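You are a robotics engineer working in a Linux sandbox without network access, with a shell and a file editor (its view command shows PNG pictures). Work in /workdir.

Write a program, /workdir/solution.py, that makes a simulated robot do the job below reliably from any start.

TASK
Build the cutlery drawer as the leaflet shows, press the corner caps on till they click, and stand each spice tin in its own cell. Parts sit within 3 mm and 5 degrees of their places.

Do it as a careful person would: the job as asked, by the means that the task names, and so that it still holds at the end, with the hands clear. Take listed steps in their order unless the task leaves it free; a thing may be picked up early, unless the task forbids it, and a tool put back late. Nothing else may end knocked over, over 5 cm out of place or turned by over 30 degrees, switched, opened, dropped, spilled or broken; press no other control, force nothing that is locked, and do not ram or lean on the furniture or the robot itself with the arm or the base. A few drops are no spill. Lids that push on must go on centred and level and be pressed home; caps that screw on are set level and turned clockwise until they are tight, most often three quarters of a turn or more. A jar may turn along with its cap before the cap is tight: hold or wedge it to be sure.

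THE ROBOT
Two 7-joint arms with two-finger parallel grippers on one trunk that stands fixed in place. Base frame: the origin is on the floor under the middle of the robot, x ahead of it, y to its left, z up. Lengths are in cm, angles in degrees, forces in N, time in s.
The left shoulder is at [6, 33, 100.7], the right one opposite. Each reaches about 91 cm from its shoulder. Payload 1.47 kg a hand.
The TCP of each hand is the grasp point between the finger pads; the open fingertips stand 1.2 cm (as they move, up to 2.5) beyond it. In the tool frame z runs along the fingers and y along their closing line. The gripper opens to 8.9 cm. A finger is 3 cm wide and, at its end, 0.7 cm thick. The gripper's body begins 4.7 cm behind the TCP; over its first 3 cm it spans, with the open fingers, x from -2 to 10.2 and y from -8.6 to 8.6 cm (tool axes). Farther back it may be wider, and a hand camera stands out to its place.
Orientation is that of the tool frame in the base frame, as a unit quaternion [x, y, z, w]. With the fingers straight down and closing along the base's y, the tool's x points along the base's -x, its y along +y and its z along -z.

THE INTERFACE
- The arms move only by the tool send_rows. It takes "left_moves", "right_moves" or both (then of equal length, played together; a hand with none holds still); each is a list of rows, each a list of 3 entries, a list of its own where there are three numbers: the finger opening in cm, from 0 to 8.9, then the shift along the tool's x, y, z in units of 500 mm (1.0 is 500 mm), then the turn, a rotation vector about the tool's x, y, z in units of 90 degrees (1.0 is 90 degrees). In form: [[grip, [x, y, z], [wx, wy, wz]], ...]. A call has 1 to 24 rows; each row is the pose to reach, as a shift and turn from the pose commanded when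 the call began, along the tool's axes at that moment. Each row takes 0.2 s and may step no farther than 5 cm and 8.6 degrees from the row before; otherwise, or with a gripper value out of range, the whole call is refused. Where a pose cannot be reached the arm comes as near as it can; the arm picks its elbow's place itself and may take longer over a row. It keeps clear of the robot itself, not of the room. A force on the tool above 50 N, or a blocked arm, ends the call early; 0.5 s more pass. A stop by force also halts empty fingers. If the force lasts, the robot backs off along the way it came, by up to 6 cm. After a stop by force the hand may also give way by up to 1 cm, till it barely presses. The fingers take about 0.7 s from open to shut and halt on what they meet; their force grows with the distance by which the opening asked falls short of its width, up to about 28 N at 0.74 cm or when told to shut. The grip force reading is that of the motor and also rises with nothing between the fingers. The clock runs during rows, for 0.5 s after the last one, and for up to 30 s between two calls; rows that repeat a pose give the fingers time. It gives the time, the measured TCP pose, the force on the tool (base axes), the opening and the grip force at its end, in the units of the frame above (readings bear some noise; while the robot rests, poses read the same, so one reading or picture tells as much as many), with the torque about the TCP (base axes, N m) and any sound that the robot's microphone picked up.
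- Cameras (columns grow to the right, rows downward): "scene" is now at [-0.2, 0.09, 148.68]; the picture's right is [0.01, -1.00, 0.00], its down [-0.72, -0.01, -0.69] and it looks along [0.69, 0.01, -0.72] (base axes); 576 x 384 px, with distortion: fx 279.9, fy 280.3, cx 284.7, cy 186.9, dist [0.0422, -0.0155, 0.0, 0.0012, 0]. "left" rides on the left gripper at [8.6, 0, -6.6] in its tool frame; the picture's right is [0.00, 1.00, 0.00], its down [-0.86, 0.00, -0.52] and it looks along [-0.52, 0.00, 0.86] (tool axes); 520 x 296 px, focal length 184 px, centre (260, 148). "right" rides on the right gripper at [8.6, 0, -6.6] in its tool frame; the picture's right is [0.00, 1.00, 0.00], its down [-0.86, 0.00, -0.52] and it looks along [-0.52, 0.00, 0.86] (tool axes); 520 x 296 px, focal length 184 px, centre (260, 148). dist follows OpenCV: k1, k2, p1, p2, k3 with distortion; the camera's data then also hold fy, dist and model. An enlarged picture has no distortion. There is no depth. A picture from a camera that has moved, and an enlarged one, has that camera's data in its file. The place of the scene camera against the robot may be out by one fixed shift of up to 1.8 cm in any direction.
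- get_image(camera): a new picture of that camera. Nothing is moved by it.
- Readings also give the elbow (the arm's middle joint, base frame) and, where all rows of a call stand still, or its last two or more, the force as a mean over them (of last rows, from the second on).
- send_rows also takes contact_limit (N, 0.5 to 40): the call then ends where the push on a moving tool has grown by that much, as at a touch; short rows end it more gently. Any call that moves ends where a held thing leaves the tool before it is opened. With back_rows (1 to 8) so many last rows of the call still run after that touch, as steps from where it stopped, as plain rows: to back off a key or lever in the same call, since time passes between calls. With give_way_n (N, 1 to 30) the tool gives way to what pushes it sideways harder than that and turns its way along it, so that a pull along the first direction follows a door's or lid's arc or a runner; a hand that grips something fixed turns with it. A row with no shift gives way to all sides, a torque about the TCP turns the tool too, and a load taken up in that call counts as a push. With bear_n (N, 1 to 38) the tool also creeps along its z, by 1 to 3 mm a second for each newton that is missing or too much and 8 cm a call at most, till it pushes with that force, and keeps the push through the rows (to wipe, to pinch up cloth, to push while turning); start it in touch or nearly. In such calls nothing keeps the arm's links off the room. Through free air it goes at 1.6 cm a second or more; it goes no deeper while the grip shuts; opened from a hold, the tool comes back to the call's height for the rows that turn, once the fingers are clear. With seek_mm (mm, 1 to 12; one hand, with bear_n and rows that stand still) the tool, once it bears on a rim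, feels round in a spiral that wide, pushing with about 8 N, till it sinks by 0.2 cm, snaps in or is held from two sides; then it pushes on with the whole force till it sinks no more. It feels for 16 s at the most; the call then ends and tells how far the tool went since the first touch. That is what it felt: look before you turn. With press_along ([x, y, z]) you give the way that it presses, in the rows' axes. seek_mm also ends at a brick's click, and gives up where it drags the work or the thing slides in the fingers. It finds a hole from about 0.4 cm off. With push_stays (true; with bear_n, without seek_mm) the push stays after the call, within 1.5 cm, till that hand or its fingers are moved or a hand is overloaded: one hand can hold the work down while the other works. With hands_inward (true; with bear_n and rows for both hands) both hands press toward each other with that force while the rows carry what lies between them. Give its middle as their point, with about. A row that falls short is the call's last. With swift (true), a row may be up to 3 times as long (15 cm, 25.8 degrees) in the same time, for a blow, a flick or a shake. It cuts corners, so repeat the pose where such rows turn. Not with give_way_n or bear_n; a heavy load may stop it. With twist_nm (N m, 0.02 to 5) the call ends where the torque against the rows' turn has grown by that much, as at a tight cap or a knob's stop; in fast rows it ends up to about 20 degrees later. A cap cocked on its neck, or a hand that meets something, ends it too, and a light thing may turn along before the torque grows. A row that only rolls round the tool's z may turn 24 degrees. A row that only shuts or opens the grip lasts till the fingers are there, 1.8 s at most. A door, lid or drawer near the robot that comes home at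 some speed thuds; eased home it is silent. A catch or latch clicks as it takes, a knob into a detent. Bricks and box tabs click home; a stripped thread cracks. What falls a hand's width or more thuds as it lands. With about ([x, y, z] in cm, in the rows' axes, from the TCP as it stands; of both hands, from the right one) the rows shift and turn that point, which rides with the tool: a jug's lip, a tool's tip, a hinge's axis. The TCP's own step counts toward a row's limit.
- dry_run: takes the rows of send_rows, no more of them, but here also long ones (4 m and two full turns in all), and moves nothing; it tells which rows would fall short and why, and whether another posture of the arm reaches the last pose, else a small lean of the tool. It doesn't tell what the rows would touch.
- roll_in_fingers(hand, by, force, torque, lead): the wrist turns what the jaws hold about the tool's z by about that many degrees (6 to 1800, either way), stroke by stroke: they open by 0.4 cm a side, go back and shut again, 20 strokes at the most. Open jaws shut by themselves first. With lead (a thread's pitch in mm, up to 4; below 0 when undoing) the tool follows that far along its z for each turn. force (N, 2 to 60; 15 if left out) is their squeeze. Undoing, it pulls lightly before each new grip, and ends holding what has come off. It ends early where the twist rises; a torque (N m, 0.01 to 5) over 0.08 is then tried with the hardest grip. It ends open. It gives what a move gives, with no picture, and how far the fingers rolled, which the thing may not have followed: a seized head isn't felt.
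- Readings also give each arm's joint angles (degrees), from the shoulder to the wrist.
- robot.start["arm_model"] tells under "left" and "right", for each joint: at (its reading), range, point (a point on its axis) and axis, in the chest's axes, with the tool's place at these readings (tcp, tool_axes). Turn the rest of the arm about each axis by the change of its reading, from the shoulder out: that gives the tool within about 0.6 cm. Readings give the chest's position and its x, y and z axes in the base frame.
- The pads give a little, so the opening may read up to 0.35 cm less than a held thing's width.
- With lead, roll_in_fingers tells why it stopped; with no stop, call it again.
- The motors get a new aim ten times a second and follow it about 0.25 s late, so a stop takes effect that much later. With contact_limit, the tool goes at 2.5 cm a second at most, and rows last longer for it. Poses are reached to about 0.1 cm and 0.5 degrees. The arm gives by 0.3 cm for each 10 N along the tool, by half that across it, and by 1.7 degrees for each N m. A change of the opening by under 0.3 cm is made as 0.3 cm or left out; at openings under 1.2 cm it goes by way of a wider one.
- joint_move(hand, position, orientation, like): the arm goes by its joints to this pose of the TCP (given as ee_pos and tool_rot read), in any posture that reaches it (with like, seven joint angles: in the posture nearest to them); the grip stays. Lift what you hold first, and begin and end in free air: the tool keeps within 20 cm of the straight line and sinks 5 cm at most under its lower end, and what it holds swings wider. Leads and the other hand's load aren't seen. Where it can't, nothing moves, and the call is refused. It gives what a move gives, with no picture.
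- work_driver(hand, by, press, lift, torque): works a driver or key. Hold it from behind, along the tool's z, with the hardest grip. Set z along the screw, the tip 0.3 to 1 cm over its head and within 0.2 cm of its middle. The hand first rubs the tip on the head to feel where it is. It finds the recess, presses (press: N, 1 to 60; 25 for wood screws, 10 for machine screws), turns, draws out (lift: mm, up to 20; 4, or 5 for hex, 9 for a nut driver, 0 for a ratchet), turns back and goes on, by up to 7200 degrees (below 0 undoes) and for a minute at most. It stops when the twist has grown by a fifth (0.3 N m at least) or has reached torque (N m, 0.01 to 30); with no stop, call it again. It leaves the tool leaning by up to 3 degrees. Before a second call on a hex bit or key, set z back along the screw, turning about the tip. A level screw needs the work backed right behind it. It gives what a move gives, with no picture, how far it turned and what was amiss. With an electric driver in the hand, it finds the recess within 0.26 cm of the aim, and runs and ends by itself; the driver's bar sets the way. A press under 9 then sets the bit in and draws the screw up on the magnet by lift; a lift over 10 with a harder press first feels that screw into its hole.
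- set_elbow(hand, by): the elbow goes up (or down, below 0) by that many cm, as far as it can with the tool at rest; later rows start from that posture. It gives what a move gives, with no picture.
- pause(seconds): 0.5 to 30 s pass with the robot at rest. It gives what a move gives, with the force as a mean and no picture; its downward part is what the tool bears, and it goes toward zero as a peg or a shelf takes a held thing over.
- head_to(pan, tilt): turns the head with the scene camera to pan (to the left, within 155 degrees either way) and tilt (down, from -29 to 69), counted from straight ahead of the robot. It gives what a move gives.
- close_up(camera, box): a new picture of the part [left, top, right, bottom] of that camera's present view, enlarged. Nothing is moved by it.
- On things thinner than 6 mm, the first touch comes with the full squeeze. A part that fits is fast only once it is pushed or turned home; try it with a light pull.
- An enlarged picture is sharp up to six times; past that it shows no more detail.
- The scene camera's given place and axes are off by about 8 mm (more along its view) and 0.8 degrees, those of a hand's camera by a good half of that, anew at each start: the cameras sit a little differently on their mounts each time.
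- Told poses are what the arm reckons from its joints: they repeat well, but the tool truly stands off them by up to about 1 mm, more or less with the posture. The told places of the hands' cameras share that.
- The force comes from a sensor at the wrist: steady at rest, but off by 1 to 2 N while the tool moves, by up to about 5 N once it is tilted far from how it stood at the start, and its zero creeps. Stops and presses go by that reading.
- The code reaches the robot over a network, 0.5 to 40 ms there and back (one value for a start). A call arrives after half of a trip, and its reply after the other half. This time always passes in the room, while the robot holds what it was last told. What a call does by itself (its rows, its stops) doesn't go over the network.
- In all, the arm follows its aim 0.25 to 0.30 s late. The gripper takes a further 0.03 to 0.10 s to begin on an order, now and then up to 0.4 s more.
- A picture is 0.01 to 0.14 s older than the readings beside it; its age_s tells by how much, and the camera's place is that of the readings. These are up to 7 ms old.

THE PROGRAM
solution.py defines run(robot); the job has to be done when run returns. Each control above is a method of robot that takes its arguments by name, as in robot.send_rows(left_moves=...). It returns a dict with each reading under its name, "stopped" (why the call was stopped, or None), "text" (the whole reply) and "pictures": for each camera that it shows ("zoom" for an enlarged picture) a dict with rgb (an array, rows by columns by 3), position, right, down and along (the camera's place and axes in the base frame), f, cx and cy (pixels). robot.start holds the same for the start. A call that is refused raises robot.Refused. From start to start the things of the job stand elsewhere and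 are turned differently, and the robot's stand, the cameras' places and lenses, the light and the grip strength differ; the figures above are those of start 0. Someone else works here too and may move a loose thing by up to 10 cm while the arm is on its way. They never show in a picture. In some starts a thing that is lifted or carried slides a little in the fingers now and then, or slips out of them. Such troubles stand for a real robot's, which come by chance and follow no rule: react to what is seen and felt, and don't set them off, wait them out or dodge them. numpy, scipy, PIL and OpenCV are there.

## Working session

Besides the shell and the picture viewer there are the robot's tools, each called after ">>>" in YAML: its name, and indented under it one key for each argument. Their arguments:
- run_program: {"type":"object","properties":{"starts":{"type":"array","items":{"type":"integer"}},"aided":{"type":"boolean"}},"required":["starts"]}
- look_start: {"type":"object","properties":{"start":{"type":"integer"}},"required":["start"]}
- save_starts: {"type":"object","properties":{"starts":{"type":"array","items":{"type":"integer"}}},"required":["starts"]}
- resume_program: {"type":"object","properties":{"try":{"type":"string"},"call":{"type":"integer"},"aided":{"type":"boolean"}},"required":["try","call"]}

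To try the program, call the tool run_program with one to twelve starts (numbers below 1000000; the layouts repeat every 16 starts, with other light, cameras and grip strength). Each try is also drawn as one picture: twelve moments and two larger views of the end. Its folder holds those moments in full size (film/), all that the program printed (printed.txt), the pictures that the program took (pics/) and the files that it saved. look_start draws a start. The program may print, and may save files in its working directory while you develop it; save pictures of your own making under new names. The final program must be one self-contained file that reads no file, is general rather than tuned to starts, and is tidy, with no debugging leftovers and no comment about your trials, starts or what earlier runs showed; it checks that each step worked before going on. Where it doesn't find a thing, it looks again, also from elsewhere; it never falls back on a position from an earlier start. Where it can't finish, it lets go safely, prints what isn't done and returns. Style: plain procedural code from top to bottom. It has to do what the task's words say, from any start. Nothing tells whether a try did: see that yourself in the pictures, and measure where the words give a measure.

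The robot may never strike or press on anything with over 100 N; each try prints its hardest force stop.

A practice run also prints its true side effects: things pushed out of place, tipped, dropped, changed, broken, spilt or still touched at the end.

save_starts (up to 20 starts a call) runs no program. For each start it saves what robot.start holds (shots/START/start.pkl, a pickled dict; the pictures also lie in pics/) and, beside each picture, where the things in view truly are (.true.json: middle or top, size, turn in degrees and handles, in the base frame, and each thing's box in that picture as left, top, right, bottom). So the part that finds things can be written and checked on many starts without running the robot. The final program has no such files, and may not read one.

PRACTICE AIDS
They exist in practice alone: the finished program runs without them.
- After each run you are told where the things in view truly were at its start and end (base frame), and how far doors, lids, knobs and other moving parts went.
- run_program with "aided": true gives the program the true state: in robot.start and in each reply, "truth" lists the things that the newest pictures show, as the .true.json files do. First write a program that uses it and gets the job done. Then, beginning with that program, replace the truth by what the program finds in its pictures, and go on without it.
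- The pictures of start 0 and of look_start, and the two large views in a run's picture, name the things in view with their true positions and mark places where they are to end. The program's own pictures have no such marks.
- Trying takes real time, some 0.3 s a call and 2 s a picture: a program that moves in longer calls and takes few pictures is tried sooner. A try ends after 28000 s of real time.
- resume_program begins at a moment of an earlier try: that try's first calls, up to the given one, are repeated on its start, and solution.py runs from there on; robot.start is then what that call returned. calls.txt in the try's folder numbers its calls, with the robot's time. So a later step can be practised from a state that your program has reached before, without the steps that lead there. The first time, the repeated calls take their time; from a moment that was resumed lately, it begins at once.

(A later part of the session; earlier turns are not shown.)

```bash
cd /workdir && cat src/c_motion.py src/d_look.py
```

```text
# ---------------------------------------------------------------- moving the arms

CRUISE = 18.5       # TCP height over the table at which a hand clears everything
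REACH = 64.3        # from the shoulder to the wrist
state = {}          # the robot, its latest readings and all that has been found out so far


class Setback(Exception):
    """A step did not work; it may be tried again."""


class Lost(Exception):
    """A part is nowhere on the table."""


def call(control, **arguments):
    try:
        reply = getattr(state["robot"], control)(**arguments)
    except state["robot"].Refused as refusal:
        raise Setback(f"{control} was refused: {refusal}") from refusal
    state["reading"].update(reply)
    state["heard"] += [line for line in reply["text"].splitlines() if line.startswith("heard")]
    dbg_call(control, arguments, reply)  #DBG
    return reply


def reading(hand, name):
    return np.array(state["reading"][f"{hand}_{name}"], float)


def hand_pose(hand):
    pose = frame(*reading(hand, "ee_pos"))
    pose[:3, :3] = Rotation.from_quat(reading(hand, "tool_rot")).as_matrix()
    return pose


def aim(hand):
    return state["aim"][hand]


def shoulder(hand):
    return np.add(state["reading"]["chest position"], state["reading"]["arm_model"][hand]["point"][0])


def wrist_place(hand, pose):
    """The distance and bearing of the wrist from the shoulder."""
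    flange = pose[:3, 3] - 24.7 * pose[:3, 2] - shoulder(hand)
    along = flange @ pose[:3, 2]
    return np.hypot(along, np.sqrt(flange @ flange - along ** 2) - 7.6), np.degrees(np.arctan2(flange[1], flange[0]))


def within_reach(hand, pose, most=np.inf):
    """The pose, drawn in toward the shoulder as far as need be."""
    wrist, bearing = wrist_place(hand, pose)
    return frame(*moved(frame(yaw=bearing), [-np.clip(1.15 * (wrist - REACH), 0, most), 0, 0])) @ pose


def strain(hand, pose):
    """How awkward a pose is for the arm; infinite where it is out of reach."""
    wrist, bearing = wrist_place(hand, pose)
    turn = abs(wrapped(heading_of(pose) - bearing))
    if not 24 < wrist < REACH or turn > 125 or pose[1, 3] * SIDE[hand] < -20:
        return np.inf
    return max(0, wrist - 57) ** 2 / 8 + max(0, 44 - wrist) ** 2 / 40 + max(0, turn - 70) ** 2 / 500


def line(start, goal, pace=4.5):
    """Poses on the straight way to the goal, in steps that begin and end gently."""
    shift, angles = goal[:3, 3] - start[:3, 3], tool_angles(start)
    turn = tool_angles(goal) - angles
    count = int(np.ceil(max(np.linalg.norm(shift) / pace, np.linalg.norm(turn) / 7.5, 1) - 1e-6))
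    steps = np.cumsum([1] if count == 1 else [0.5] + [1] * (count - 1) + [0.5]) / count
    return [tool_pose(start[:3, 3] + s * shift, *(angles + s * turn)) for s in steps]


def follow(paths, **options):
    """Plays paths of equal length with one hand or both, and keeps track of each arm's aim.
    Tells why they stopped early, if they did."""
    length = min(len(path) for path in paths.values())
    for begin in range(0, length, 24):
        moves = {}
        for hand, path in paths.items():
            steps = [difference(aim(hand), pose) for pose in path[begin:begin + 24]]
            moves[f"{hand}_moves"] = [[state["opening"][hand], list(s[:3] / 50), list(s[3:] / 90)] for s in steps]
        reply = call("send_rows", **moves, **options)
        stopped = reply["stopped"]
        for hand, path in paths.items():
            rows = [aim(hand)] + path[begin:begin + 24]
            if "out of reach" in reply["text"] and not is_near(rows[-1], hand_pose(hand), 0.5, 2):
                state["aim"][hand], stopped = hand_pose(hand), "out of reach"
            elif "on the row's line" in reply["text"]:
                state["aim"][hand] = nearest_on(rows, reading(hand, "ee_pos"))
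            else:
                state["aim"][hand] = hand_pose(hand) if "commanded pose" in reply["text"] else rows[-1]
            dbg_aim(hand, len(rows) - 1)  #DBG
        if "left the tool" in reply["text"]:
            raise Setback("it slipped out of the fingers")
        if stopped:
            return stopped
    return None


def nearest_on(path, point):
    poses = []
    for start, end in zip(path, path[1:]):
        step = end[:3, 3] - start[:3, 3]
        poses.append(frame(*step * np.clip((point - start[:3, 3]) @ step / (step @ step + 1e-9), 0, 1)) @ start)
    return min(poses, key=lambda pose: np.linalg.norm(pose[:3, 3] - point))


def glide(hand, *goals, by_way_of=(), pace=4.5, rest=0, **options):
    """Goes straight from goal to goal; the arm takes aims in whole millimetres."""
    path = [aim(hand)]
    for pose in by_way_of:
        path += line(path[-1], pose, 4.9)
    for goal in goals:
        path += line(path[-1], frame(*(goal[:3, 3].round(1) - goal[:3, 3])) @ goal, pace)
    return follow({hand: path[1:] + path[-1:] * rest}, **options)


def move(hand, *goals, **options):
    """A move through free air, which nothing should stop."""
    stopped = glide(hand, *goals, **options)
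    if stopped:
        raise Setback(f"the {hand} arm was stopped: {stopped}")


def trim(hand, goal, **options):
    """Moves to a goal nearby and takes out what is left of the error there."""
    move(hand, goal, rest=2, **options)
    for _ in range(2):
        error = goal[:3, 3] - reading(hand, "ee_pos")
        if abs(error).max() > 0.085:
            move(hand, frame(*0.7 * error * (abs(error) > 0.085)) @ aim(hand), rest=1)
    if not is_near(hand_pose(hand), goal, 0.4, 1.6):
        raise Setback(f"the {hand} arm does not reach its goal")


def set_opening(hand, opening):
    state["opening"][hand] = min(opening, WIDE_OPEN)
    glide(hand, rest=2)


def at_cruise(hand, pose=None):
    """The pose at a clear height over the given one, or over the hand."""
    pose = aim(hand) if pose is None else pose
    lowest = min(pose[2, 3], moved(pose, gripper_points(0))[:, 2].min() + 3)
    return within_reach(hand, raised(pose, max(0, state["table"] + CRUISE - lowest)))


def untangle(hand):
    """Brings the arm back to its plain posture, elbow up, where it has wound away from that."""
    joints = np.abs(reading(hand, "joint angles"))
    if max(joints[0], joints[2], joints[4]) < 105 and joints[6] < 130:
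        return
    glide(hand, at_cruise(hand))
    glide(hand, tool_pose([58, 38 * SIDE[hand], state["table"] + 28], 0, 10))
    if hand_pose(hand)[2, 3] < state["table"] + CRUISE:
        raise Setback(f"the {hand} arm does not get clear of the table")
    go_home(hand)


def go_home(hand):
    home = tool_pose([58, 40 * SIDE[hand], hand_pose(hand)[2, 3]], 0, 10)
    call("joint_move", hand=hand, position=list(home[:3, 3]), like=[0, 0, 0, 115, 0, 55, 0],
         orientation=list(Rotation.from_matrix(home[:3, :3]).as_quat()))
    state["aim"][hand] = home


def make_room(hand, goal):
    if hand_pose(OTHER[hand])[1, 3] * -SIDE[hand] < 28 + max(0, goal[1, 3] * -SIDE[hand]):
        park(OTHER[hand])


def correct_aim(hand):
    """Stops shift the arm's own aim a little, so in free air the one kept here is drawn toward the measured pose."""
    if not is_near(aim(hand), hand_pose(hand), 1, 4):
        raise Setback(f"the {hand} arm does not reach its goal")
    state["aim"][hand] = aim(hand) @ twist(np.clip(0.3 * difference(aim(hand), hand_pose(hand)), -0.3, 0.3))


def travel(hand, goal, opening):
    """Takes an empty hand up to a clear height, across and down to the goal."""
    make_room(hand, goal)
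    untangle(hand)
    if opening != state["opening"][hand] and hand_pose(hand)[2, 3] < state["table"] + CRUISE - 4:
        move(hand, at_cruise(hand))
    state["opening"][hand] = opening
    low = [at_cruise(hand, pose) for pose in (aim(hand), goal) if pose[2, 3] < state["table"] + CRUISE - 0.5]
    way = [aim(hand)]
    for pose in low + [goal]:
        way += line(way[-1], pose)
    move(hand, goal, by_way_of=[within_reach(hand, pose) for pose in way[1:-1]], rest=4)
    correct_aim(hand)


def approach(hand, goal, opening):
    """Travels to a goal among things that may not be where they seem: it comes down slowly and stops at a touch."""
    travel(hand, at_cruise(hand, goal), opening)
    move(hand, goal, contact_limit=6)


def park(hand):
    untangle(hand)
    move(hand, at_cruise(hand), tool_pose([60, 46 * SIDE[hand], state["table"] + 25], 0, 15))


# ---------------------------------------------------------------- finding things
# A thing is a dict with its kind and pose. state["loose"] lists those that wait on the table,
# state["built"] holds those in the drawer by name, with poses in the frame of its floor.

RACK_BASE = 0.4
RACK_BOXES = np.array([(-6.4, 6.4, -1.85, 1.85, -RACK_BASE, 0)]
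                      + [(x - 1.1, x + 1.1, *ys, 0, 2) for x in (-4.5, 4.5) for ys in ((-1.85, -0.5), (0.5, 1.85))])
LEVEL = (0.01, 0.01)
CELL = 0.125
ON_FLOOR = np.float32([-0.3, -0.3, -0.4])
STORES = [("right", ("rail", "divider")), ("right", tuple(TIN_YS)),
          ("left", ("long wall", "short wall")), ("left", ("post", "cap"))]
WORK_AREA = (51, -58), (95, 58)
LOOKOUTS = [(68, 23), (68, 31), (57, 38), (70, 42), (85, 36), (55, 24), (84, 22), (60, 49), (78, 49)]


def take_picture(hand, points=None, margin=1.0):
    """A picture by the hand's camera; with points, one enlarged round them."""
    if points is None:
        shot = call("get_image", camera=hand)["pictures"][hand]
    else:
        lens = state["lens"][hand]
        size = np.array(lens["rgb"].shape[1::-1], float)
        view = {"camera": hand_pose(hand) @ state["mount"][hand], "f": lens["f"], "centre": [lens["cx"], lens["cy"]]}
        spread = np.reshape(points, (-1, 1, 3)) + margin * np.vstack([np.eye(3), -np.eye(3)])
        pixels = np.clip(project(view, spread).reshape(-1, 2), 0, size)
        half = size / 2 * np.clip((np.ptp(pixels, axis=0) / size).max(), 1 / 5, 0.9)
        middle = np.clip((pixels.min(axis=0) + pixels.max(axis=0)) / 2, half, size - half)
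        shot = call("close_up", camera=hand, box=np.r_[middle - half, middle + half].tolist())["pictures"]["zoom"]
    tool = hand_pose(hand)
    axes = np.array([shot["right"], shot["down"], shot["along"]]).T
    tool[:3, :3] = Rotation.from_matrix(axes @ CAMERA_MOUNT[:3, :3].T).as_matrix()
    return {"rgb": np.asarray(shot["rgb"], np.float32), "f": shot["f"],
            "centre": np.array([shot["cx"], shot["cy"]]) - 0.5, "camera": tool @ state["mount"][hand],
            "fingers": (tool, gripper_boxes(reading(hand, "opening")))}


def look_down(hand, x, y, height, heading=0.0):
    """Puts the camera at a height over a spot of the table, or as near as the arm gets, for a picture."""
    options = []
    for back in (0, 3, 6, 10, 15, 25):
        for tilt in range(22, 56, 3):
            pose = tool_pose([0, 0, 0], heading, tilt)
            toward = shoulder(hand)[:2] - [x, y]
            spot = np.r_[[x, y] + back * toward / np.linalg.norm(toward), state["table"] + height]
            pose[:3, 3] = spot - (pose @ CAMERA_MOUNT)[:3, 3]
            options.append((strain(hand, pose) + back + abs(tilt - 31) / 5, pose))
    travel(hand, min(options, key=first)[1], WIDE_OPEN)
    return take_picture(hand)


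def find_floor(hand):
    """The rough pose of the bare drawer floor; its known size tells the table's height."""
    for x, y in ((60, 0), (62, 14), (56, -12), (72, 5)):
        move(hand, tool_pose([x, y * SIDE[hand], 102], 0, 28), rest=2)
        picture = take_picture(hand)
        eye = picture["camera"][:3, 3]
        places = [place for depth in np.geomspace(27, 52, 27)
                  for place in search(picture, "floor", eye[2] - depth, range(-21, 22, 3), eye, 17, 1, cell=0.5)]
        _, pose = max(places, key=first, default=(0, frame()))
        pose, share = fit([picture], SHAPES["floor"]["outline"], [], pose, (1, 1, 1, 1, 1, 3), 1.2)
        dbg("floor", max(p[0] for p in places), show(pose), share)  #DBG
        if share > 0.7:
            return frame(*pose[:3, 3], yaw_of(pose))
    raise Setback("the drawer floor was not found")


def calibrate(hand, floor):
    """Finds how the camera sits on the hand, and the floor's exact pose, from several views of the floor."""
    form, pictures = SHAPES["floor"], []
    for aside, heading, tilt, distance in ((17, 0, 31, 26), (5, 25, 22, 28), (0, 0, 6, 27), (0, -25, 46, 26),
                                           (-15, 0, 31, 26), (0, -60, 28, 23), (0, -90, 14, 27), (0, -90, 40, 27)):
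        pose = tool_pose([0, 0, 0], heading * SIDE[hand], tilt)
        pose[:3, 3] = moved(floor, [-1, aside * SIDE[hand], FLOOR_TOP]) - moved(pose @ CAMERA_MOUNT, [0, 0, distance])
        if strain(hand, pose) < np.inf:
            travel(hand, pose, 1.5)
            pictures.append(take_picture(hand))

    def views(values):
        return [dict(p, camera=p["fingers"][0] @ CAMERA_MOUNT @ twist(values[:6])) for p in pictures]

    def errors(values):
        return np.concatenate([edge_errors(p, frame(*values[6:]), t) for p, t in zip(views(values), traces)])

    values = np.r_[np.zeros(6), floor[:3, 3], yaw_of(floor)]
    for reach in (18, 9, 4, 2, 2):
        traces = [trace_edges(p, frame(*values[6:]), form["outline"], reach, [], form["tint"]) for p in views(values)]
        values = least_squares(errors, values, loss="cauchy", f_scale=reach / 6).x
    dbg("calibrate", hand, values, np.median(abs(errors(values))), len(pictures))  #DBG
    if len(pictures) < 4 or np.median(abs(errors(values))) > 0.4:
        raise Setback(f"the {hand} camera's views of the drawer floor disagree")
    state["mount"][hand] = CAMERA_MOUNT @ twist(values[:6])
    state["drawer"] = frame(*values[6:])
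    state["table"] = state["table as seen"][hand] = values[8]


def drawer_solids(*without):
    return [(state["drawer"] @ part["pose"], SHAPES[part["kind"]]["boxes"])
            for name, part in state["built"].items() if name not in without]


def obstacles(without=None):
    loose = [(thing["pose"], SHAPES[thing["kind"]]["boxes"]) for thing in state["loose"] if thing is not without]
    return loose + [(pose, RACK_BOXES) for pose in state["racks"]] + drawer_solids()


def cells_of(points):
    return np.clip((points[..., :2] + [0, 80]) / CELL, 0, 160 / CELL - 1).astype(np.int32)


def relief_of(solids, spread):
    """A map of the height of the table and the solids on it, these made wider or slimmer by spread."""
    relief = np.full((int(160 / CELL),) * 2, state["table"], np.float32)
    blocks = [moved(pose, box_points(box, np.inf)) for pose, boxes in solids for box in boxes]
    for corners in sorted(blocks, key=lambda corners: corners[:, 2].max()):
        cv2.fillConvexPoly(relief, cv2.convexHull(cells_of(corners)), corners[:, 2].max())
    brush = cv2.getStructuringElement(cv2.MORPH_ELLIPSE, (2 * round(abs(spread) / CELL) + 1,) * 2)
    return (cv2.dilate if spread > 0 else cv2.erode)(relief, brush)


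def ground(relief, points):
    cells = cells_of(points)
    return relief[cells[..., 1], cells[..., 0]]


def top_colour(picture, kind, pose):
    spots = [(x, y, SHAPES[kind]["height"] - 0.5) for x in (-0.8, 0, 0.8) for y in (-0.8, 0, 0.8)]
    return np.median(colours_at(picture, project(picture, moved(pose, spots))[None])[0], axis=0)


def has_colour(kind, rgb):
    """Which colours are those of a kind of lid, board or cap."""
    red, green, blue = np.moveaxis(rgb + 10, -1, 0)
    if kind == "paprika":
        return red > 1.7 * green
    if kind == "turmeric":
        return (green > 1.6 * blue) & (green < red) & (red < 1.6 * green)
    if kind == "basil":
        return green > 1.35 * np.maximum(red, blue)
    if kind in OAK:
        return (red > 1.62 * blue) & (red > 1.18 * green)
    return (green < 1.09 * (red + blue) / 2) & (0.72 * blue < red) & (red < 1.42 * blue) & (green < 165)


def colour_fits(picture, kind, pose):
    return kind not in ("cap", *TIN_YS) or has_colour(kind, top_colour(picture, kind, pose))


def measure(hand, kind, guess, reach, slack, solids=(), wide=None):
    """Fits a part in enlarged pictures, of a board's two halves or of a small part as a whole."""
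    form = SHAPES[kind]
    points = form["edges"][:, :3]
    if kind in BOARDS:
        wide = wide or take_picture(hand)
        marks = points[abs(form["edges"][:, 4]) > 0.9]
        marks = marks[in_sight(wide, moved(guess, marks), solids)]
        ends = marks[[marks[:, 0].argmin(), marks[:, 0].argmax()]] if len(marks) else []
        pictures = [wide] + [take_picture(hand, moved(guess, end), 4.0) for end in ends]
    else:
        pictures = [take_picture(hand, moved(guess, points), 0.6 + reach)]
    edges = telling_edges(kind, guess, pictures[0])
    pose, share = fit(pictures, edges, form["boxes"], guess, slack, reach, solids)
    edges = form["outline"] if kind == "post" else edges
    shares = []
    for across in (False, True):
        traces = [trace_edges(p, pose, edges[(abs(edges[:, 4]) > 0.7) == across],
                              max(3, 1.3 * ROUNDING * scale_of(p, pose, edges)), [(pose, form["boxes"]), *solids])
                  for p in pictures]
        shares.append(sum(t[3].sum() for t in traces) / max(sum(len(t[3]) for t in traces), 4))
    dbg_fit(kind, pictures, dict(form, edges=edges), guess, pose, share, shares, solids)  #DBG
    return pose, min(*shares, share + 0.1 * (kind not in BOARDS)) * colour_fits(pictures[-1], kind, pose)


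def measure_standing(hand, kind, guess, reach, wide=None):
    slack = (0.4, 0.2, 0.005, 1.5, 0.02, 1) if kind in BOARDS else (0.6, 0.6, 0.04, *LEVEL, 8)
    return measure(hand, kind, guess, reach, slack, wide=wide)


def scan(hand, kinds, x, y, radius):
    """Looks down on a spot and renews the list of the loose things of these kinds round it."""
    picture = look_down(hand, x, y, 31 if kinds[0] in BOARDS else 27)
    candidates = []
    for kind in kinds:
        foot = state["table as seen"][hand]
        if kind in BOARDS:
            places = search(picture, kind, foot + RACK_BASE, np.arange(-4, 4.1, 0.5), (x, y), radius, 4)
        else:
            yaws = range(0, SHAPES[kind]["period"], 10)
            places = search(picture, kind, foot, yaws, (x, y), radius, 2 if kind in TIN_YS else 5)
            places = [place for place in places if not over_drawer(place[1][:3, 3], 0)]
            if over_drawer([x, y, foot], radius):
                inside = search(picture, kind, foot + FLOOR_TOP, yaws, (x, y), radius, 6, tint=ON_FLOOR)
                places += [place for place in inside if over_drawer(place[1][:3, 3], -2.5)]
        candidates += [(score, kind, pose) for score, pose in places if score > (0.5 if kind == "post" else 0.37)]
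    found = []
    for score, kind, pose in sorted(candidates, key=first, reverse=True):
        if not any(overlap(thing, pose) for thing in found):
            dbg("  candidate", kind, score, show(pose))  #DBG
            pose, share = measure_standing(hand, kind, pose, 0.3 if kind in BOARDS else 0.5, picture)
            if share > 0.7:
                found.append({"kind": kind, "pose": pose})
    state["loose"] = found + [thing for thing in state["loose"]
                              if not any(overlap(thing, new["pose"]) for new in found)
                              and not (thing["kind"] in kinds and max(abs(thing["pose"][:2, 3] - [x, y])) < 3)]
    dbg("scan", x, y, [(t["kind"], show(t["pose"])) for t in found])  #DBG
    return found


def over_drawer(point, margin):
    return np.all(abs(moved(inverse(state["drawer"]), point)[:2]) < SHAPES["floor"]["boxes"][0, [1, 3]] + margin)


def overlap(thing, pose):
    half = SHAPES[thing["kind"]]["outline"][:, :2].max(axis=0)
    return np.all(abs(difference(thing["pose"], pose)[:2]) < half + 1.1)


def loose(kind):
    return [thing for thing in state["loose"] if thing["kind"] == kind]


def slots(hand):
    """Where boards stand or stood in the rack on a hand's side."""
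    return [pose for pose in state["racks"] if pose[1, 3] * SIDE[hand] > 0]


def survey(hand, kinds, wanted):
    """Looks over the hand's side of the table, from one spot after another, till all wanted are seen."""
    spots = LOOKOUTS if kinds[0] in BOARDS else LOOKOUTS[2:] + LOOKOUTS[:2]
    for x, y in spots:
        if all(len(loose(kind)) >= count for kind, count in wanted.items()):
            return
        scan(hand, kinds, x, y * SIDE[hand], 7 if spots is LOOKOUTS else 12.5)


def track_drawer(hand, pictures, other_guesses=()):
    """Renews the drawer's pose from the edges of the floor and of all that stands on it."""
    edges = []
    for part in state["built"].values():
        own = SHAPES[part["kind"]]["edges" if part["kind"] == "floor" else "outline"]
        edges.append(np.c_[moved(part["pose"], own[:, :3]), own[:, 3:] @ part["pose"][:3, :3].T])
    edges = np.vstack(edges)
    for guess in (state["drawer"], *other_guesses):
        guess = frame(*guess[:2, 3], state["table as seen"][hand], yaw_of(guess))
        solids = [(guess @ part["pose"], SHAPES[part["kind"]]["boxes"]) for part in state["built"].values()]
        seen = edges[np.any([in_sight(p, moved(guess, edges[:, :3]), solids) for p in pictures], axis=0)]
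        pose, share = fit(pictures, seen, [], guess, (0.3, 0.3, 0.03, *LEVEL, 1), 0.5, held_solids(hand))
        dbg_fit("drawer", pictures, {"edges": seen, "boxes": []}, guess, pose, share, [], held_solids(hand))  #DBG
        if share > 0.7:
            state["drawer"] = pose
            return
    raise Setback("the drawer is not where it was")


def held_solids(hand):
    held = state["held"].get(hand)
    return [(hand_pose(hand) @ held["pose"], SHAPES[held["kind"]]["boxes"])] if held else []
```

```bash
cd /workdir && cat src/e_handle.py src/g_run.py src/z_dbg.py
```

```text
# ---------------------------------------------------------------- choosing a grip

GRIP_SPOTS = {"long wall": (0, -2, -4), "rail": (0, -2, -4, -5.5), "short wall": (0, -2, -3.5), "divider": (2.2,)}


def grip_width(kind, grip=frame()):
    return SHAPES[kind]["size"][abs(grip[:3, 1]).argmax()].round(2)


def grasp(kind, heading, tilt, along, lowest):
    """The tool's pose in a part's frame, with the fingers' lowest corner at the given height."""
    pose = tool_pose([0, 0, 0], 0, tilt)
    pose[:3, 3] = [along - pose[0, 2], 0, lowest - moved(pose, [-1.5, 0, fingertip(grip_width(kind))])[2]]
    return frame(yaw=heading) @ pose


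@lru_cache
def grasps(kind):
    """All ways to hold a standing part, each with a cost. The camera must see a board's notch or end."""
    if kind in BOARDS:
        return [(1.5 * abs(along) + abs(tilt - 36) / 5, grasp(kind, 0, tilt, along, 2.9))
                for along in GRIP_SPOTS[kind] for tilt in range(36, 55, 3)]
    spots = {"post": [(0, 0, 3.0), (4, 0, 4.2)], "cap": [(0, 0, 0.3), (4, 0.8, 0.6)]}.get(kind, [(0, 0, 6.3)])
    return [(cost + abs(tilt - 22) / 15, grasp(kind, heading, tilt, along, lowest)) for cost, along, lowest in spots
            for heading in range(0, 360, 15 if kind in TIN_YS else 90) for tilt in range(0, 71, 5)]


def clearance(pose, opening, solids):
    """The least distance between the gripper and the solids, as far as it is under 1 cm."""
    points = moved(pose, gripper_points(opening))
    points = points[points[:, 2] < max(solid[2, 3] + boxes[:, 5].max() for solid, boxes in solids) + 1]
    least = 1.0
    for solid, boxes in solids:
        local = (points - solid[:3, 3]) @ solid[:3, :3]
        near = local[np.all((local > boxes[:, ::2].min(axis=0) - 1) & (local < boxes[:, 1::2].max(axis=0) + 1), axis=1)]
        outside = np.maximum(np.maximum(boxes[:, ::2] - near[:, None], near[:, None] - boxes[:, 1::2]), 0)
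        least = np.linalg.norm(outside, axis=2).min(initial=least)
    return least


def best_grip(kind, start, targets, solids, grips):
    """The least awkward way to take a part at start and put it at one of the targets, which are pairs
    of an extra cost and a pose: (cost, hand, grasp, target), with an infinite cost where there is none."""
    options = []
    for hand in SIDE:
        for cost, grip in grips:
            cost += strain(hand, start @ grip)
            if cost < np.inf:
                options += [(cost + extra + strain(hand, end @ grip) + (turn / 120) ** 2, hand, grip, end)
                            for extra, end in targets for turn in [heading_of(end @ grip) - heading_of(start @ grip)]]
    best, crowding = (np.inf, None, None, None), {}
    for cost, hand, grip, target in sorted(options, key=first):
        for pose in (start @ grip, target @ grip):
            if cost < best[0]:
                key = (pose.round(1) + 0.0).tobytes()
                if key not in crowding:
                    room = clearance(pose, grip_width(kind, grip) + 0.8, solids)
                    failures = sum(is_near(blocked, pose, 1, 7) for blocked in state["blocked"])
                    crowding[key] = np.inf if room < 0.1 or failures > 1 else 12 * max(0, 0.7 - room) + 10 * failures
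                cost += crowding[key]
        if cost < best[0]:
            best = cost, hand, grip, target
    return best


def same_places(kind, pose):
    return [(0, pose @ frame(yaw=yaw)) for yaw in range(0, 360, max(SHAPES[kind]["period"], 15))]


def plan(thing, place):
    """How to bring a part to its place in the drawer: (cost, hand, grasp, target, is it the place).
    Where one grip won't do, a post or cap is first stood in the middle of the drawer floor."""
    def best(start, targets):
        return best_grip(thing["kind"], start, targets, solids, grasps(thing["kind"]))

    solids, places = obstacles(thing), same_places(thing["kind"], state["drawer"] @ place)
    direct = best(thing["pose"], places)
    if direct[0] > 12 and thing["kind"] in ("post", "cap"):
        spots = [state["drawer"] @ frame(-1, 0, FLOOR_TOP, yaw) for yaw in range(0, 360, 30)]
        relay = best(thing["pose"], [(best(spot, places)[0] + 6, spot) for spot in spots])
        if relay[0] < direct[0]:
            return *relay, False
    return *direct, True


# ---------------------------------------------------------------- taking and carrying

IN_PLANE = np.array([1, 0, 1, 0, 1, 0])     # the ways in which a part can slide between the pads


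def take_on(thing):
    """Makes a thing the part at hand: should it go astray, it is looked for from where it was last."""
    state["loose"] = [other for other in state["loose"] if other is not thing]
    state["last seen"] = centre_of(thing["kind"], thing["pose"])


def shut_on(hand, kind, pose, grip):
    """Moves the open fingers round a part and shuts them."""
    goal, width = pose @ grip, grip_width(kind, grip)
    state["blocked"].append(goal)
    trim(hand, goal, contact_limit=6)
    set_opening(hand, 0)
    if abs(reading(hand, "opening") - width + 0.1) > 0.4:
        set_opening(hand, width + 1.2)
        raise Setback(f"the fingers did not get hold of the {kind}")
    state["blocked"].pop()
    grip = grip @ twist(difference(goal, hand_pose(hand)) * IN_PLANE)
    state["held"][hand] = {"kind": kind, "pose": inverse(grip), "width": width}
    dbg("picked", kind, reading(hand, "opening"), reading(hand, "gripper_force"))  #DBG


def pick(hand, thing, grip):
    """Looks once more from just above a standing thing, takes it and lifts it."""
    kind, width = thing["kind"], grip_width(thing["kind"])
    hover = 4.5 if kind in BOARDS or kind == "post" else 3.5
    travel(hand, raised(thing["pose"] @ grip, hover), width + (1.0 if kind in BOARDS else 2.0))
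    seen, share = measure_standing(hand, kind, thing["pose"], 0.4)
    if share < 0.65:
        state["blocked"].append(thing["pose"] @ grip)
        raise Setback(f"the {kind} is not where it was")
    pose = frame(*seen[:3, 3], yaw_of(seen))
    if kind in BOARDS:
        pose[:2, 3] += ((seen - pose) @ grip)[:2, 3]
    else:
        set_opening(hand, width + 0.8)
    move(hand, raised(pose @ grip, hover))
    shut_on(hand, kind, pose, grip)
    state["held"][hand]["refuge"] = pose
    move(hand, raised(aim(hand), 2), pace=1.0)


def still_holds(hand):
    return reading(hand, "opening") > 0.4


def check_hold(hand):
    """Looks whether the held part has slid down in the fingers, and renews its pose there."""
    held = state["held"][hand]
    kind, form = held["kind"], SHAPES[held["kind"]]
    mark = [{"divider": 12.8, "short wall": RAIL_X}.get(kind, DIVIDER_YS[0]), 0, WALL_HEIGHT]
    points, margin = (mark, 2.5) if kind in BOARDS else (form["skin"], 1.2)
    picture = take_picture(hand, moved(hand_pose(hand) @ held["pose"], points), margin)
    pose = picture["fingers"][0] @ held["pose"]
    fits = [(*fit([picture], telling_edges(kind, pose, picture), form["boxes"], pose @ frame(z=-drop),
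                  (0.02, 0.05, 0.5, 0.02, 0.02, 0.3), 0.3), drop) for drop in (0, 0.6, 1.2, 1.8)]
    seen, share, _ = max(fits, key=lambda found: found[1] - found[2] / 5)
    slide = -difference(pose, seen)[2]
    dbg_fit("held " + kind, [picture], form, pose, seen, share, [], [])  #DBG
    dbg("SLID" if slide > 0.3 else "hold", kind, slide, share)  #DBG
    if not still_holds(hand) or (kind in BOARDS and (share < 0.5 or slide > 0.9)):
        raise Setback(f"the {kind} has slid in the fingers")
    if share > 0.75:
        held["pose"] = held["pose"] @ inverse(pose) @ seen @ frame(z=0.1 if slide > 0.3 else slide)


def carry(hand, *goals):
    """Carries the held part to a goal. It keeps back from the table's front edge and as low as it may:
    should it slip, it has to pass under the fingers."""
    held = state["held"][hand]
    make_room(hand, goals[-1])
    way = [aim(hand)]
    for goal in goals:
        way += line(way[-1], goal, 2.8)
    relief, rows = relief_of(obstacles(), 1.6), np.arange(len(way))
    heights = np.full(len(way), -np.inf)
    heights[[0, -1]] = way[0][2, 3], way[-1][2, 3]
    for row in rows:
        inland = state["drawer"][0, 3] - 6 - (way[row] @ held["pose"])[0, 3]
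        leeway = min(row, rows[-1] - row)
        way[row] = within_reach(hand, frame(np.clip(inland, 0, leeway)) @ way[row], 2 * leeway)
        gripper = moved(way[row], gripper_points(held["width"]))
        part = moved(way[row] @ held["pose"], SHAPES[held["kind"]]["skin"])
        lifts = (np.max(ground(relief, gripper) + 1 - gripper[:, 2]),
                 ground(relief, part).max() + np.ptp(part[:, 2]) + 0.5 - gripper[:, 2].min())
        heights[row] = max(heights[row], way[row][2, 3] + max(lifts))
    heights = np.minimum(np.maximum.accumulate(heights), np.maximum.accumulate(heights[::-1])[::-1])
    heights = np.max(heights - 2.5 * abs(rows - rows[:, None]), axis=1)
    way = [within_reach(hand, raised(way[row], heights[row] - way[row][2, 3]), 2 * row) for row in rows]
    move(hand, goals[-1], by_way_of=line(aim(hand), way[0], 3.5) + way[1:], pace=3.5, rest=4)
    correct_aim(hand)


def tool_for(hand, target):
    return target @ inverse(state["held"][hand]["pose"])


def part_with(hand):
    held = state["held"].pop(hand)
    state["last seen"] = centre_of(held["kind"], hand_pose(hand) @ held["pose"])
    return held


def release(hand):
    set_opening(hand, part_with(hand)["width"] + 0.9)
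    move(hand, raised(aim(hand), 4.5), pace=1.5, rest=3)


def gap_to(hand, target):
    return hand_pose(hand)[2, 3] - tool_for(hand, target)[2, 3]


def lower(hand, target, height, **options):
    """Moves the held part straight down to a height over the target."""
    return glide(hand, raised(aim(hand), tool_for(hand, target)[2, 3] + height - aim(hand)[2, 3]), **options)


def set_down(hand, target, force):
    """Lowers the held part till it bears on something. Tells how far above the target it then is."""
    if gap_to(hand, target) < 0.7 or not lower(hand, target, 0.5, pace=0.35, contact_limit=force):
        lower(hand, target, -0.3 - 0.05 * force, pace=0.1, contact_limit=force)
    dbg("set_down", gap_to(hand, target), reading(hand, "wrist_force"))  #DBG
    return gap_to(hand, target)


def sweep(hand, centre, away, size):
    """Rubs the held part to and fro on what it bears on, so that it finds the gap."""
    loop = np.array([(0.4 * away, 0, 0), (0.6 * away, 1, 0), (0.6 * away, -1, 0), (0, 0, 0)])
    shifts = moved(frame(yaw=yaw_of(centre)), loop * size)
    move(hand, *[frame(*shift) @ centre for shift in shifts], pace=0.2, rest=2)


def put_down(hand, target):
    """Carries the held part to a free spot or slot and stands it there."""
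    state["blocked"].append(tool_for(hand, target))
    carry(hand, raised(tool_for(hand, target), 6))
    trim(hand, raised(tool_for(hand, target), 4.5))
    if set_down(hand, target, 6) > 0.8 and state["held"][hand]["kind"] in BOARDS:
        sweep(hand, raised(aim(hand), -0.2), 0, 0.35)
        set_down(hand, target, 10)
    release(hand)
    state["blocked"].pop()


def run(robot):
    state.clear()
    state.update({"robot": robot, "reading": dict(robot.start), "lens": robot.start.get("pictures"),
                  "opening": dict.fromkeys(SIDE, WIDE_OPEN), "mount": dict.fromkeys(SIDE, CAMERA_MOUNT),
                  "table as seen": {}, "held": {}, "loose": [], "racks": [], "heard": [], "last seen": None, "blocked": [],
                  "dice": np.random.default_rng(0), "built": {"floor": {"kind": "floor", "pose": frame()}}})
    state["aim"] = {hand: hand_pose(hand) for hand in SIDE}
    steps = [("finding the floor", get_ready), ("finding the parts", find_parts), ("drawing the floor near", draw_floor_near)]
    steps += [(name, fit_part, name, kind, place) for name, kind, place in leaflet()]
    steps += [(f"squaring the {corner} corner", square_corner, corner) for corner in CORNERS]
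    steps = dbg_resume(steps)  #DBG
    while steps and achieve(*steps[0]):
        steps.pop(0)
    achieve("clearing the hands", finish)
    print("Not done: " + ", ".join(step[0] for step in steps) if steps else "The drawer is built and filled.")

import pickle, time, os, traceback
np.set_printoptions(suppress=True, precision=2, linewidth=250)
_D = {"n": 0, "k": 0, "out": open("out.txt", "w")}
def dbg(*a):
    _D["out"].write("[%d %.0fs] " % (_D["n"], state["reading"]["time_s"]) + " ".join("%.2f" % x if isinstance(x, (float, np.floating)) else str(x) for x in a) + "\n"); _D["out"].flush()
def show(T):
    lean = np.degrees(np.arccos(min(1, T[2, 2])))
    return "(%.2f %.2f %.2f y%.1f%s)" % (*T[:3, 3], yaw_of(T), " lean%.1f" % lean if lean > .3 else "")
_KNOWN = ("time_s", "left_", "right_", "chest", "head", "left joints", "right joints", "truth", "taken", "stops so far")
def dbg_call(control, arguments, reply):
    _D["n"] += 1
    if control in ("send_rows", "joint_move", "pause"):
        extra = [l for l in reply["text"].split("\n") if not l.startswith(_KNOWN)]
        if extra: dbg("   !", control, extra)
        if control == "joint_move": dbg("joint_move", arguments["hand"], reply[arguments["hand"] + "_joint angles"])
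def dbg_aim(h, n):
    r = state["reading"]
    dbg("      >", h, n, reading(h, "ee_pos"), tool_angles(hand_pose(h)), "e", reading(h, "ee_pos") - aim(h)[:3, 3], tool_angles(hand_pose(h)) - tool_angles(aim(h)), r[h + "_opening"], r[h + "_wrist_force"], r[h + "_wrist_torque"], reading(h, "joint angles").round().astype(int))
    with open("aims.txt", "a") as f: print(h, *aim(h)[:3].ravel(), *hand_pose(h)[:3].ravel(), *r[h + "_wrist_force"], file=f)
def dbg_fit(kind, pictures, form, guess, pose, share, shares, solids):
    _D["k"] += 1
    dbg("   fit#%d" % _D["k"], kind, show(pose), "d", difference(guess, pose), float(share), np.array(shares))
    ims = []
    for p in pictures:
        im = np.ascontiguousarray(p["rgb"].astype(np.uint8)[..., ::-1]); P = moved(pose, form["edges"][:, :3])
        for u, v in project(p, P[in_sight(p, P, [(pose, form["boxes"]), *solids])]):
            cv2.circle(im, (int(round(u)), int(round(v))), 1, (255, 0, 255), -1)
        cv2.putText(im, "%d %s %.2f" % (_D["k"], kind, share), (4, 14), 0, .5, (0, 0, 255)); ims.append(im)
    cv2.imwrite("fit%03d.jpg" % _D["k"], np.hstack(ims))
    with open("fit%03d.pkl" % _D["k"], "wb") as f:
        pickle.dump((kind, [dict(p, rgb=cv2.imencode(".jpg", p["rgb"].astype(np.uint8), [1, 97])[1]) for p in pictures], form, guess, pose, solids), f)
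def dbg_state(tag=""):
    dbg("STATE saved", tag)
    pickle.dump({k: v for k, v in state.items() if k not in ("robot", "reading")} | {"arm_model": state["reading"]["arm_model"]}, open("state%d.pkl" % _D["n"], "wb"))

RESUME = None
def dbg_resume(steps):
    if not RESUME: return steps
    old = pickle.load(open("/workdir/runs/%s/state%d.pkl" % RESUME, "rb")); _D["n"] = RESUME[1]
    state["reading"]["arm_model"] = old.pop("arm_model"); state.update(old)
    return [s for s in steps[3:] if s[0] not in state["built"]][:STEPS]
STEPS = 99
def dbg_leaflet():
    z = call("close_up", camera="scene", box=[180, 40, 396, 184])["pictures"]["zoom"]
    cv2.imwrite("leaflet.png", np.asarray(z["rgb"], np.uint8)[..., ::-1])
def dbg_stray(tag, kind, views, pose, surplus):
    _D["k"] += 1
    m, l = merit_of(pose[None], kind, views, FINE); size = SHAPES[kind]["size"].sum(); c = centre_of(kind, pose)
    alt = np.sort(merit_of(look_alikes(kind, pose), kind, views, MARKED)[0])[::-1] / size
    T = [t for t in state["reading"].get("truth") or [] if kind.split()[0] in t["name"]]
    T = min(T, key=lambda t: np.linalg.norm(c - t["centre"]), default=None)
    dbg("STRAY#%d" % _D["k"], tag, kind, c, "up", pose[2, :3], "yaw %.0f" % yaw_of(pose), "S", surplus, alt[[0, 1]], T and (c - T["centre"], T["tilt"]))
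    ims = []
    for p in views[:4]:
        im = np.ascontiguousarray(p["rgb"].astype(np.uint8)[..., ::-1])
        mm, s, n1, n2 = edge_pieces(kind, MARKED); eye = moved(inverse(pose), p["camera"][:3, 3])
        for u, v in project(p, moved(pose, mm.T[(((eye - mm.T) * n1.T).sum(1) > 0) != (((eye - mm.T) * n2.T).sum(1) > 0)])):
            cv2.circle(im, (int(round(u)), int(round(v))), 1 if p["f"] > 250 or kind in BOARDS else 0, (255, 0, 255), -1)
        u = int(np.clip(project(p, c)[0], 150, 370)); ims.append(im[:, u - 150:u + 150])
    cv2.imwrite("fit%03d.jpg" % _D["k"], np.hstack(ims))
    with open("stray%03d.pkl" % _D["k"], "wb") as f:
        pickle.dump((tag, kind, [dict({k: v for k, v in p.items() if k not in ("merits", "depth")}, rgb=p["rgb"].astype(np.uint8)) for p in views], pose, T,
                     {k: v for k, v in state.items() if k not in ("robot", "reading", "lens")}, state["reading"]["arm_model"]), f)
```

```bash
cd /workdir && cat src/f_steps.py
```

```text
# ---------------------------------------------------------------- the leaflet's steps

DRAWER_X, DRAWER_YAW = 64.8, 9


def get_ready():
    """Brings both hands to their sides with the cameras ahead, and finds the drawer floor with each."""
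    for hand in SIDE:
        now = hand_pose(hand)
        shift = [48, 40 * SIDE[hand], 106] - now[:3, 3]
        follow({hand: [frame(*(shift * s)) @ now for s in np.linspace(0, 1, int(np.linalg.norm(shift) / 4) + 2)]})
    for hand in SIDE:
        go_home(hand)
    state["drawer"] = find_floor("left")
    state["table"] = state["drawer"][2, 3]
    calibrate("left", state["drawer"])
    seen_from_left = state["drawer"]
    calibrate("right", seen_from_left)
    if not is_near(seen_from_left, state["drawer"], 0.5, 0.8):
        raise Setback("the two cameras disagree about the drawer floor")


def draw_floor_near():
    """Slides the floor by its two front pegs to where both arms reach its back, midway between the racks."""
    grips = {hand: tool_pose([-PEG_X, PEG_Y * side, FLOOR_TOP + 3.1], 0, 0) for hand, side in SIDE.items()}
    for hand in SIDE:
        park(hand)
    for hand in SIDE:
        state["opening"][hand] = 3.0
        move(hand, at_cruise(hand, state["drawer"] @ grips[hand]), raised(state["drawer"] @ grips[hand], 5), rest=3)
    track_drawer("right", [take_picture("right")])
    start = state["drawer"]
    middle = np.mean([min((pose[1, 3] for pose in slots(hand)), key=abs) for hand in SIDE])
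    shift = [DRAWER_X, middle] - start[:2, 3]
    for hand in SIDE:
        trim(hand, start @ grips[hand], contact_limit=6)
    for hand in SIDE:
        set_opening(hand, 0)
    way = [frame(*shift * s) @ start @ frame(yaw=(DRAWER_YAW - yaw_of(start)) * s) for s in np.linspace(0, 1, 20)]
    if all(abs(reading(hand, "opening") - 0.75) < 0.3 for hand in SIDE):
        follow({hand: [pose @ grips[hand] for pose in way] for hand in SIDE}, contact_limit=20)
    left, right = (hand_pose(hand)[:2, 3] for hand in SIDE)
    yaw = np.degrees(np.arctan2(*(left - right)[::-1])) - 90
    state["drawer"] = frame(*(left + right) / 2, state["table"], yaw) @ frame(PEG_X)
    for hand in SIDE:
        set_opening(hand, 3.0)
        move(hand, at_cruise(hand))
    view_drawer("right")
    if not is_near(way[-1], state["drawer"], 1.2, 3):
        raise Setback("the floor did not follow the hands")


def view_drawer(hand):
    """Looks down on the drawer and finds it again, also where it has been moved."""
    picture = look_down(hand, *state["drawer"][:2, 3] - [1, 0], 32, yaw_of(state["drawer"]))
    yaws = yaw_of(state["drawer"]) + np.arange(-30, 31, 2)
    places = [place for kind in ("floor", "walled floor")
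              for place in search(picture, kind, state["table"], yaws, state["drawer"][:2, 3], 14, 1, cell=0.4)]
    guesses = [pose @ frame(x, y) for x in (0, -1.5, 1.5) for y in (0, -1.5, 1.5) for _, pose in places]
    track_drawer(hand, [picture], guesses)


def leaflet():
    """The leaflet's steps in their order: a name, the kind of part and its place on the drawer floor."""
    def corners(kind, z):
        return [(f"{name} {kind}", kind, frame(sx * PEG_X, sy * PEG_Y, z, yaw))
                for name, (sx, sy, yaw) in CORNERS.items()]

    return (corners("post", FLOOR_TOP)
            + [("back wall", "long wall", frame(PEG_X, 0, FLOOR_TOP, -90)),
               ("front wall", "long wall", frame(-PEG_X, 0, FLOOR_TOP, -90)),
               ("right wall", "short wall", frame(0, -PEG_Y, FLOOR_TOP)),
               ("left wall", "short wall", frame(0, PEG_Y, FLOOR_TOP))]
            + corners("cap", FLOOR_TOP + POST_HEIGHT)
            + [("cross rail", "rail", frame(RAIL_X, 0, FLOOR_TOP, 90))]
            + [(f"{name} divider", "divider", frame(0, y, FLOOR_TOP))
               for name, y in zip(("left", "middle", "right"), DIVIDER_YS)]
            + [(f"{kind} tin", kind, frame((RAIL_X + PEG_X) / 2, y, FLOOR_TOP)) for kind, y in TIN_YS.items()])


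def choose(kind, place):
    """The loose part of a kind that is handiest for a place, freshly seen with its neighbours; None if there is none."""
    finder, kinds = next((hand, kinds) for hand, kinds in STORES if kind in kinds)
    state["last seen"] = np.array([70, 40 * SIDE[finder], state["table"]])
    survey(finder, kinds, {kind: 1})
    thing = min(loose(kind), key=lambda thing: plan(thing, place)[0], default=None)
    if thing is None or kind in BOARDS:
        return thing
    spot = state["last seen"] = thing["pose"][:3, 3]
    found = [other for other in scan(finder, kinds, *spot[:2], 12.5) if other["kind"] == kind]
    return min(found, key=lambda other: np.linalg.norm(other["pose"][:3, 3] - spot), default=None)


def fetch(kind, place):
    """Takes a part with a grip that serves for its place; where need be it is first searched for, stood up or
    passed on. Tells the hand, or None where the part has fallen into its place, and the place as turned to suit."""
    thing = choose(kind, place) if state["last seen"] is None else None
    for moves in range(8):
        if thing is None:
            thing = {"kind": kind, "pose": settled(kind, find_stray(kind, known=moves > 0))}
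        take_on(thing)
        for _, turned in same_places(kind, place):
            if is_near(state["drawer"] @ turned, thing["pose"], 0.32, 9):
                return None, turned
        cost, hand, grip, target, final = plan(thing, place) if stands(thing) else (np.inf, *[None] * 4)
        if cost == np.inf:
            rearrange(kind, thing["pose"])
            thing = None
            continue
        dbg("plan", kind, show(thing["pose"]), cost, hand, grip[:3, 3], tool_angles(thing["pose"] @ grip), tool_angles(target @ grip), final)  #DBG
        pick(hand, thing, grip)
        if final:
            return hand, inverse(state["drawer"]) @ target
        put_down(hand, target)
        thing = {"kind": kind, "pose": target}
    raise Setback(f"no grip serves for the {kind}")


def board_route(hand, lookout):
    """The poses on a board's way. It crosses a side wall aslant, so that it cannot fall into the gap
    beside it, and is turned over the middle of the drawer."""
    drawer, side = state["drawer"], np.sign(aim(hand)[1, 3])
    yaw = np.copysign(30, wrapped(yaw_of(lookout) - yaw_of(drawer)) - 10)
    crossing = [tool_for(hand, drawer @ frame(0, side * (PEG_Y + beyond), 8, yaw)) for beyond in (6, -3)]
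    middle = frame(np.clip(0, *drawer[0, 3] - lookout[0, 3] + [-5, 2])) @ lookout
    return crossing * (state["held"][hand]["kind"] in OAK) + [middle]


def line_up(hand, place, height):
    """Carries the held part over its place, measures both there and brings it to a height over it."""
    kind, target = state["held"][hand]["kind"], state["drawer"] @ place
    lookout = raised(tool_for(hand, target), height + (3 if kind in BOARDS else 1))
    if kind in ("post", "cap"):
        axes = frame(yaw=yaw_of(lookout))[:3, :3]
        lookout[:3, 3] += axes @ (np.sign((state["drawer"] - target)[:3, 3] @ axes) * [2.5, 5, 0])
    carry(hand, *board_route(hand, lookout) if kind in BOARDS else [], lookout)
    check_hold(hand)
    ahead = moved(target, [SHAPES[kind]["outline"][:, 0].max() * (kind in BOARDS), 0, height - 1])
    track_drawer(hand, [take_picture(hand), take_picture(hand, ahead, 4.0)])
    target = state["drawer"] @ place
    move(hand, raised(tool_for(hand, target), height + 0.7))
    trim(hand, raised(tool_for(hand, target), height))
    dbg("lined up", difference(raised(target, height), hand_pose(hand) @ state["held"][hand]["pose"]))  #DBG
    return target


def locate(hand, name, kind, place):
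    """How far a part in the drawer is off its place."""
    slack = (0.15, 0.1, 0.05, 0.1, 0.1, 0.3) if kind in BOARDS else (0.2, 0.2, 0.1, 0.1, 0.1, 6)
    pose, share = measure(hand, kind, state["drawer"] @ place, 0.3, slack, drawer_solids(name))
    dbg("locate", name, difference(state["drawer"] @ place, pose), share)  #DBG
    if share < 0.6 or not is_near(state["drawer"] @ place, pose, 0.4, 10):
        raise Setback("it is not seen in its place")
    return difference(state["drawer"] @ place, pose)


def load(hand):
    return np.r_[reading(hand, "wrist_force"), reading(hand, "wrist_torque")]


def ease_down(hand, target, heights):
    """Steps the held part down, finely round the heights at which it has to enter a gap. It yields to
    a push from the side; where it bears on a rim, it is swept to and fro till it drops in."""
    free, kind = load(hand), state["held"][hand]["kind"]
    fine = [height + step for height in heights for step in (0.05, -0.15, -0.35, -0.55)]
    coarse = [level for level in np.arange(0.6, heights[0] + 0.7, 0.6 if kind in BOARDS else 2.0)
              if min(abs(level - np.array(fine))) > 0.25]
    sweeps = 0
    for level in sorted(fine + coarse, reverse=True):
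        if level < 0.45:
            return
        lower(hand, target, level, pace=0.6, contact_limit=15, rest=2)
        for attempt in range(4):
            felt = load(hand) - free
            far_end = felt[3:] @ aim(hand)[:3, 1] * (kind in BOARDS)
            dbg("   ease", gap_to(hand, target), felt[:3] @ target[:3, :3], felt[3:] @ target[:3, :3], (hand_pose(hand) - tool_for(hand, target))[:2, 3] @ target[:2, :2], attempt)  #DBG
            if felt[2] < 2.5 and (felt[2] < 0.5 or abs(far_end) < 0.12):
                break
            sweeps += 1
            if attempt == 3 or sweeps > 6 + 2 * len(heights):
                raise Setback("it does not go in")
            centre = frame(*0.1 * np.sign(felt[:2]) * (abs(felt[:2]) > 0.3 * felt[2] + 0.05)) @ aim(hand)
            away = -np.sign(far_end) if abs(far_end) > 0.03 * felt[2] else (-1) ** sweeps
            sweep(hand, centre, away, 0.35 + 0.1 * attempt)
        if abs(felt[:2]).max() > 1.5:
            move(hand, frame(*0.1 * np.sign(felt[:2]) * (abs(felt[:2]) > 1.5)) @ aim(hand))


ENTRY_HEIGHTS = {"post": [PEG_HEIGHT - 0.3], "cap": [STUD_TOP - POST_HEIGHT],
                 "long wall": [POST_HEIGHT], "short wall": [POST_HEIGHT], "rail": [WALL_HEIGHT, 1.9],
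                 "divider": [WALL_HEIGHT, 2.9, 1.9], **dict.fromkeys(TIN_YS, [WALL_HEIGHT])}


def clicked():
    return any("snap" in sound or "click" in sound for sound in state["heard"])


def press(hand, free):
    """Pushes down harder and harder, yielding to the sides, till a click is heard; then eases off."""
    start = aim(hand)
    for _ in range(15):
        felt = load(hand) - free
        dbg("   press", reading(hand, "ee_pos"), felt)  #DBG
        if clicked() or felt[2] > 37 or glide(hand, frame(*felt[:2] / 20, -0.45) @ aim(hand), rest=1):
            break
    glide(hand, start, pace=1.0)


def press_cap(pose):
    hand, free = touch(moved(pose, [0, 0, SHAPES["cap"]["height"]]), obstacles())
    state["heard"] = []
    press(hand, free)
    move(hand, raised(aim(hand), 3), rest=3)
    return hand


def insert(hand, place):
    kind = state["held"][hand]["kind"]
    target = line_up(hand, place, ENTRY_HEIGHTS[kind][0] + (1.3 if "wall" in kind else 0.7))
    free = load(hand)
    state["heard"] = []
    ease_down(hand, target, ENTRY_HEIGHTS[kind])
    if set_down(hand, target, 6) > 0.5:
        check_hold(hand)
        if gap_to(hand, target) > 0.5:
            raise Setback("it does not go all the way down")
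    if kind == "cap":
        press(hand, free)
    release(hand)


def fit_part(name, kind, place):
    hand, place = fetch(kind, place)
    if hand:
        insert(hand, place)
    if kind == "cap" and not (hand and clicked()):
        hand = press_cap(state["drawer"] @ place)
    if hand:
        set_opening(hand, grip_width(kind) + 2.4)
        try:
            locate(hand, name, kind, place)
        except Setback:
            view_drawer(hand)
            locate(hand, name, kind, place)
    state["built"][name] = {"kind": kind, "pose": place}
    state["last seen"], state["blocked"] = None, []


def square_corner(corner):
    """A post has some play on its peg; where it has turned, a pinch on its cap sets it square."""
    name = f"{corner} cap"
    place, width = state["built"][name]["pose"], grip_width("cap")
    pose, solids = state["drawer"] @ place, drawer_solids(name, f"{corner} post")
    cost, hand, grip, _ = best_grip("cap", pose, [(0, pose)], solids, grasps("cap"))
    if cost == np.inf:
        raise Setback("no grip reaches it")
    dbg("square", corner, cost, hand, tool_angles(pose @ grip))  #DBG
    travel(hand, raised(pose @ grip, 4.5), width + 2.4)
    for _ in range(4):
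        track_drawer(hand, [take_picture(hand)])
        if abs(locate(hand, name, "cap", place)[5]) < 2:
            return
        set_opening(hand, width + 0.8)
        trim(hand, state["drawer"] @ place @ grip, contact_limit=6)
        set_opening(hand, 0)
        set_opening(hand, width + 0.8)
        move(hand, raised(aim(hand), 4.5), pace=1.5)
        set_opening(hand, width + 2.4)
    raise Setback("it does not stay square")


def recover():
    """Frees both hands after a setback and looks where the drawer is. A held part goes back to
    where it was taken from; failing that, it is lowered where it is."""
    for hand in SIDE:
        if hand in state["held"] and not still_holds(hand):
            part_with(hand)
            dbg("DROPPED", state["last seen"])  #DBG
        if "refuge" in state["held"].get(hand, {}):
            refuge = state["held"][hand].pop("refuge")
            glide(hand, at_cruise(hand), pace=1.5)
            untangle(hand)
            put_down(hand, refuge)
        if hand in state["held"]:
            glide(hand, raised(aim(hand), state["table"] - aim(hand)[2, 3]), pace=0.5, contact_limit=5)
            release(hand)
        if "table" in state:
            glide(hand, at_cruise(hand), pace=1.5)
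    if len(state["table as seen"]) == 2:
        view_drawer(min(SIDE, key=lambda hand: abs(hand_pose(hand)[1, 3])))


def achieve(name, action, *arguments):
    """Does a step, and after a setback does it again. Tells whether it worked."""
    for attempt in range(10):
        try:
            if attempt:
                recover()
            dbg_state(name)  #DBG
            action(*arguments)
            return True
        except Setback as trouble:
            print(f"{name}: {trouble}"[:90])
            dbg("SETBACK", name, trouble)  #DBG
        except Lost as trouble:
            print(f"{name}: {trouble}")
            break
    return False


def find_parts():
    for hand, kinds in STORES:
        survey(hand, kinds, {kind: sum(step[1] == kind for step in leaflet()) for kind in kinds})
    state["racks"] = [thing["pose"] for thing in state["loose"] if thing["kind"] in BOARDS]
    if not all(slots(hand) for hand in SIDE):
        raise Setback("a rack of boards was not found")


def finish():
    if state["held"]:
        recover()
    for hand in SIDE if "table" in state else ():
        park(hand)
```

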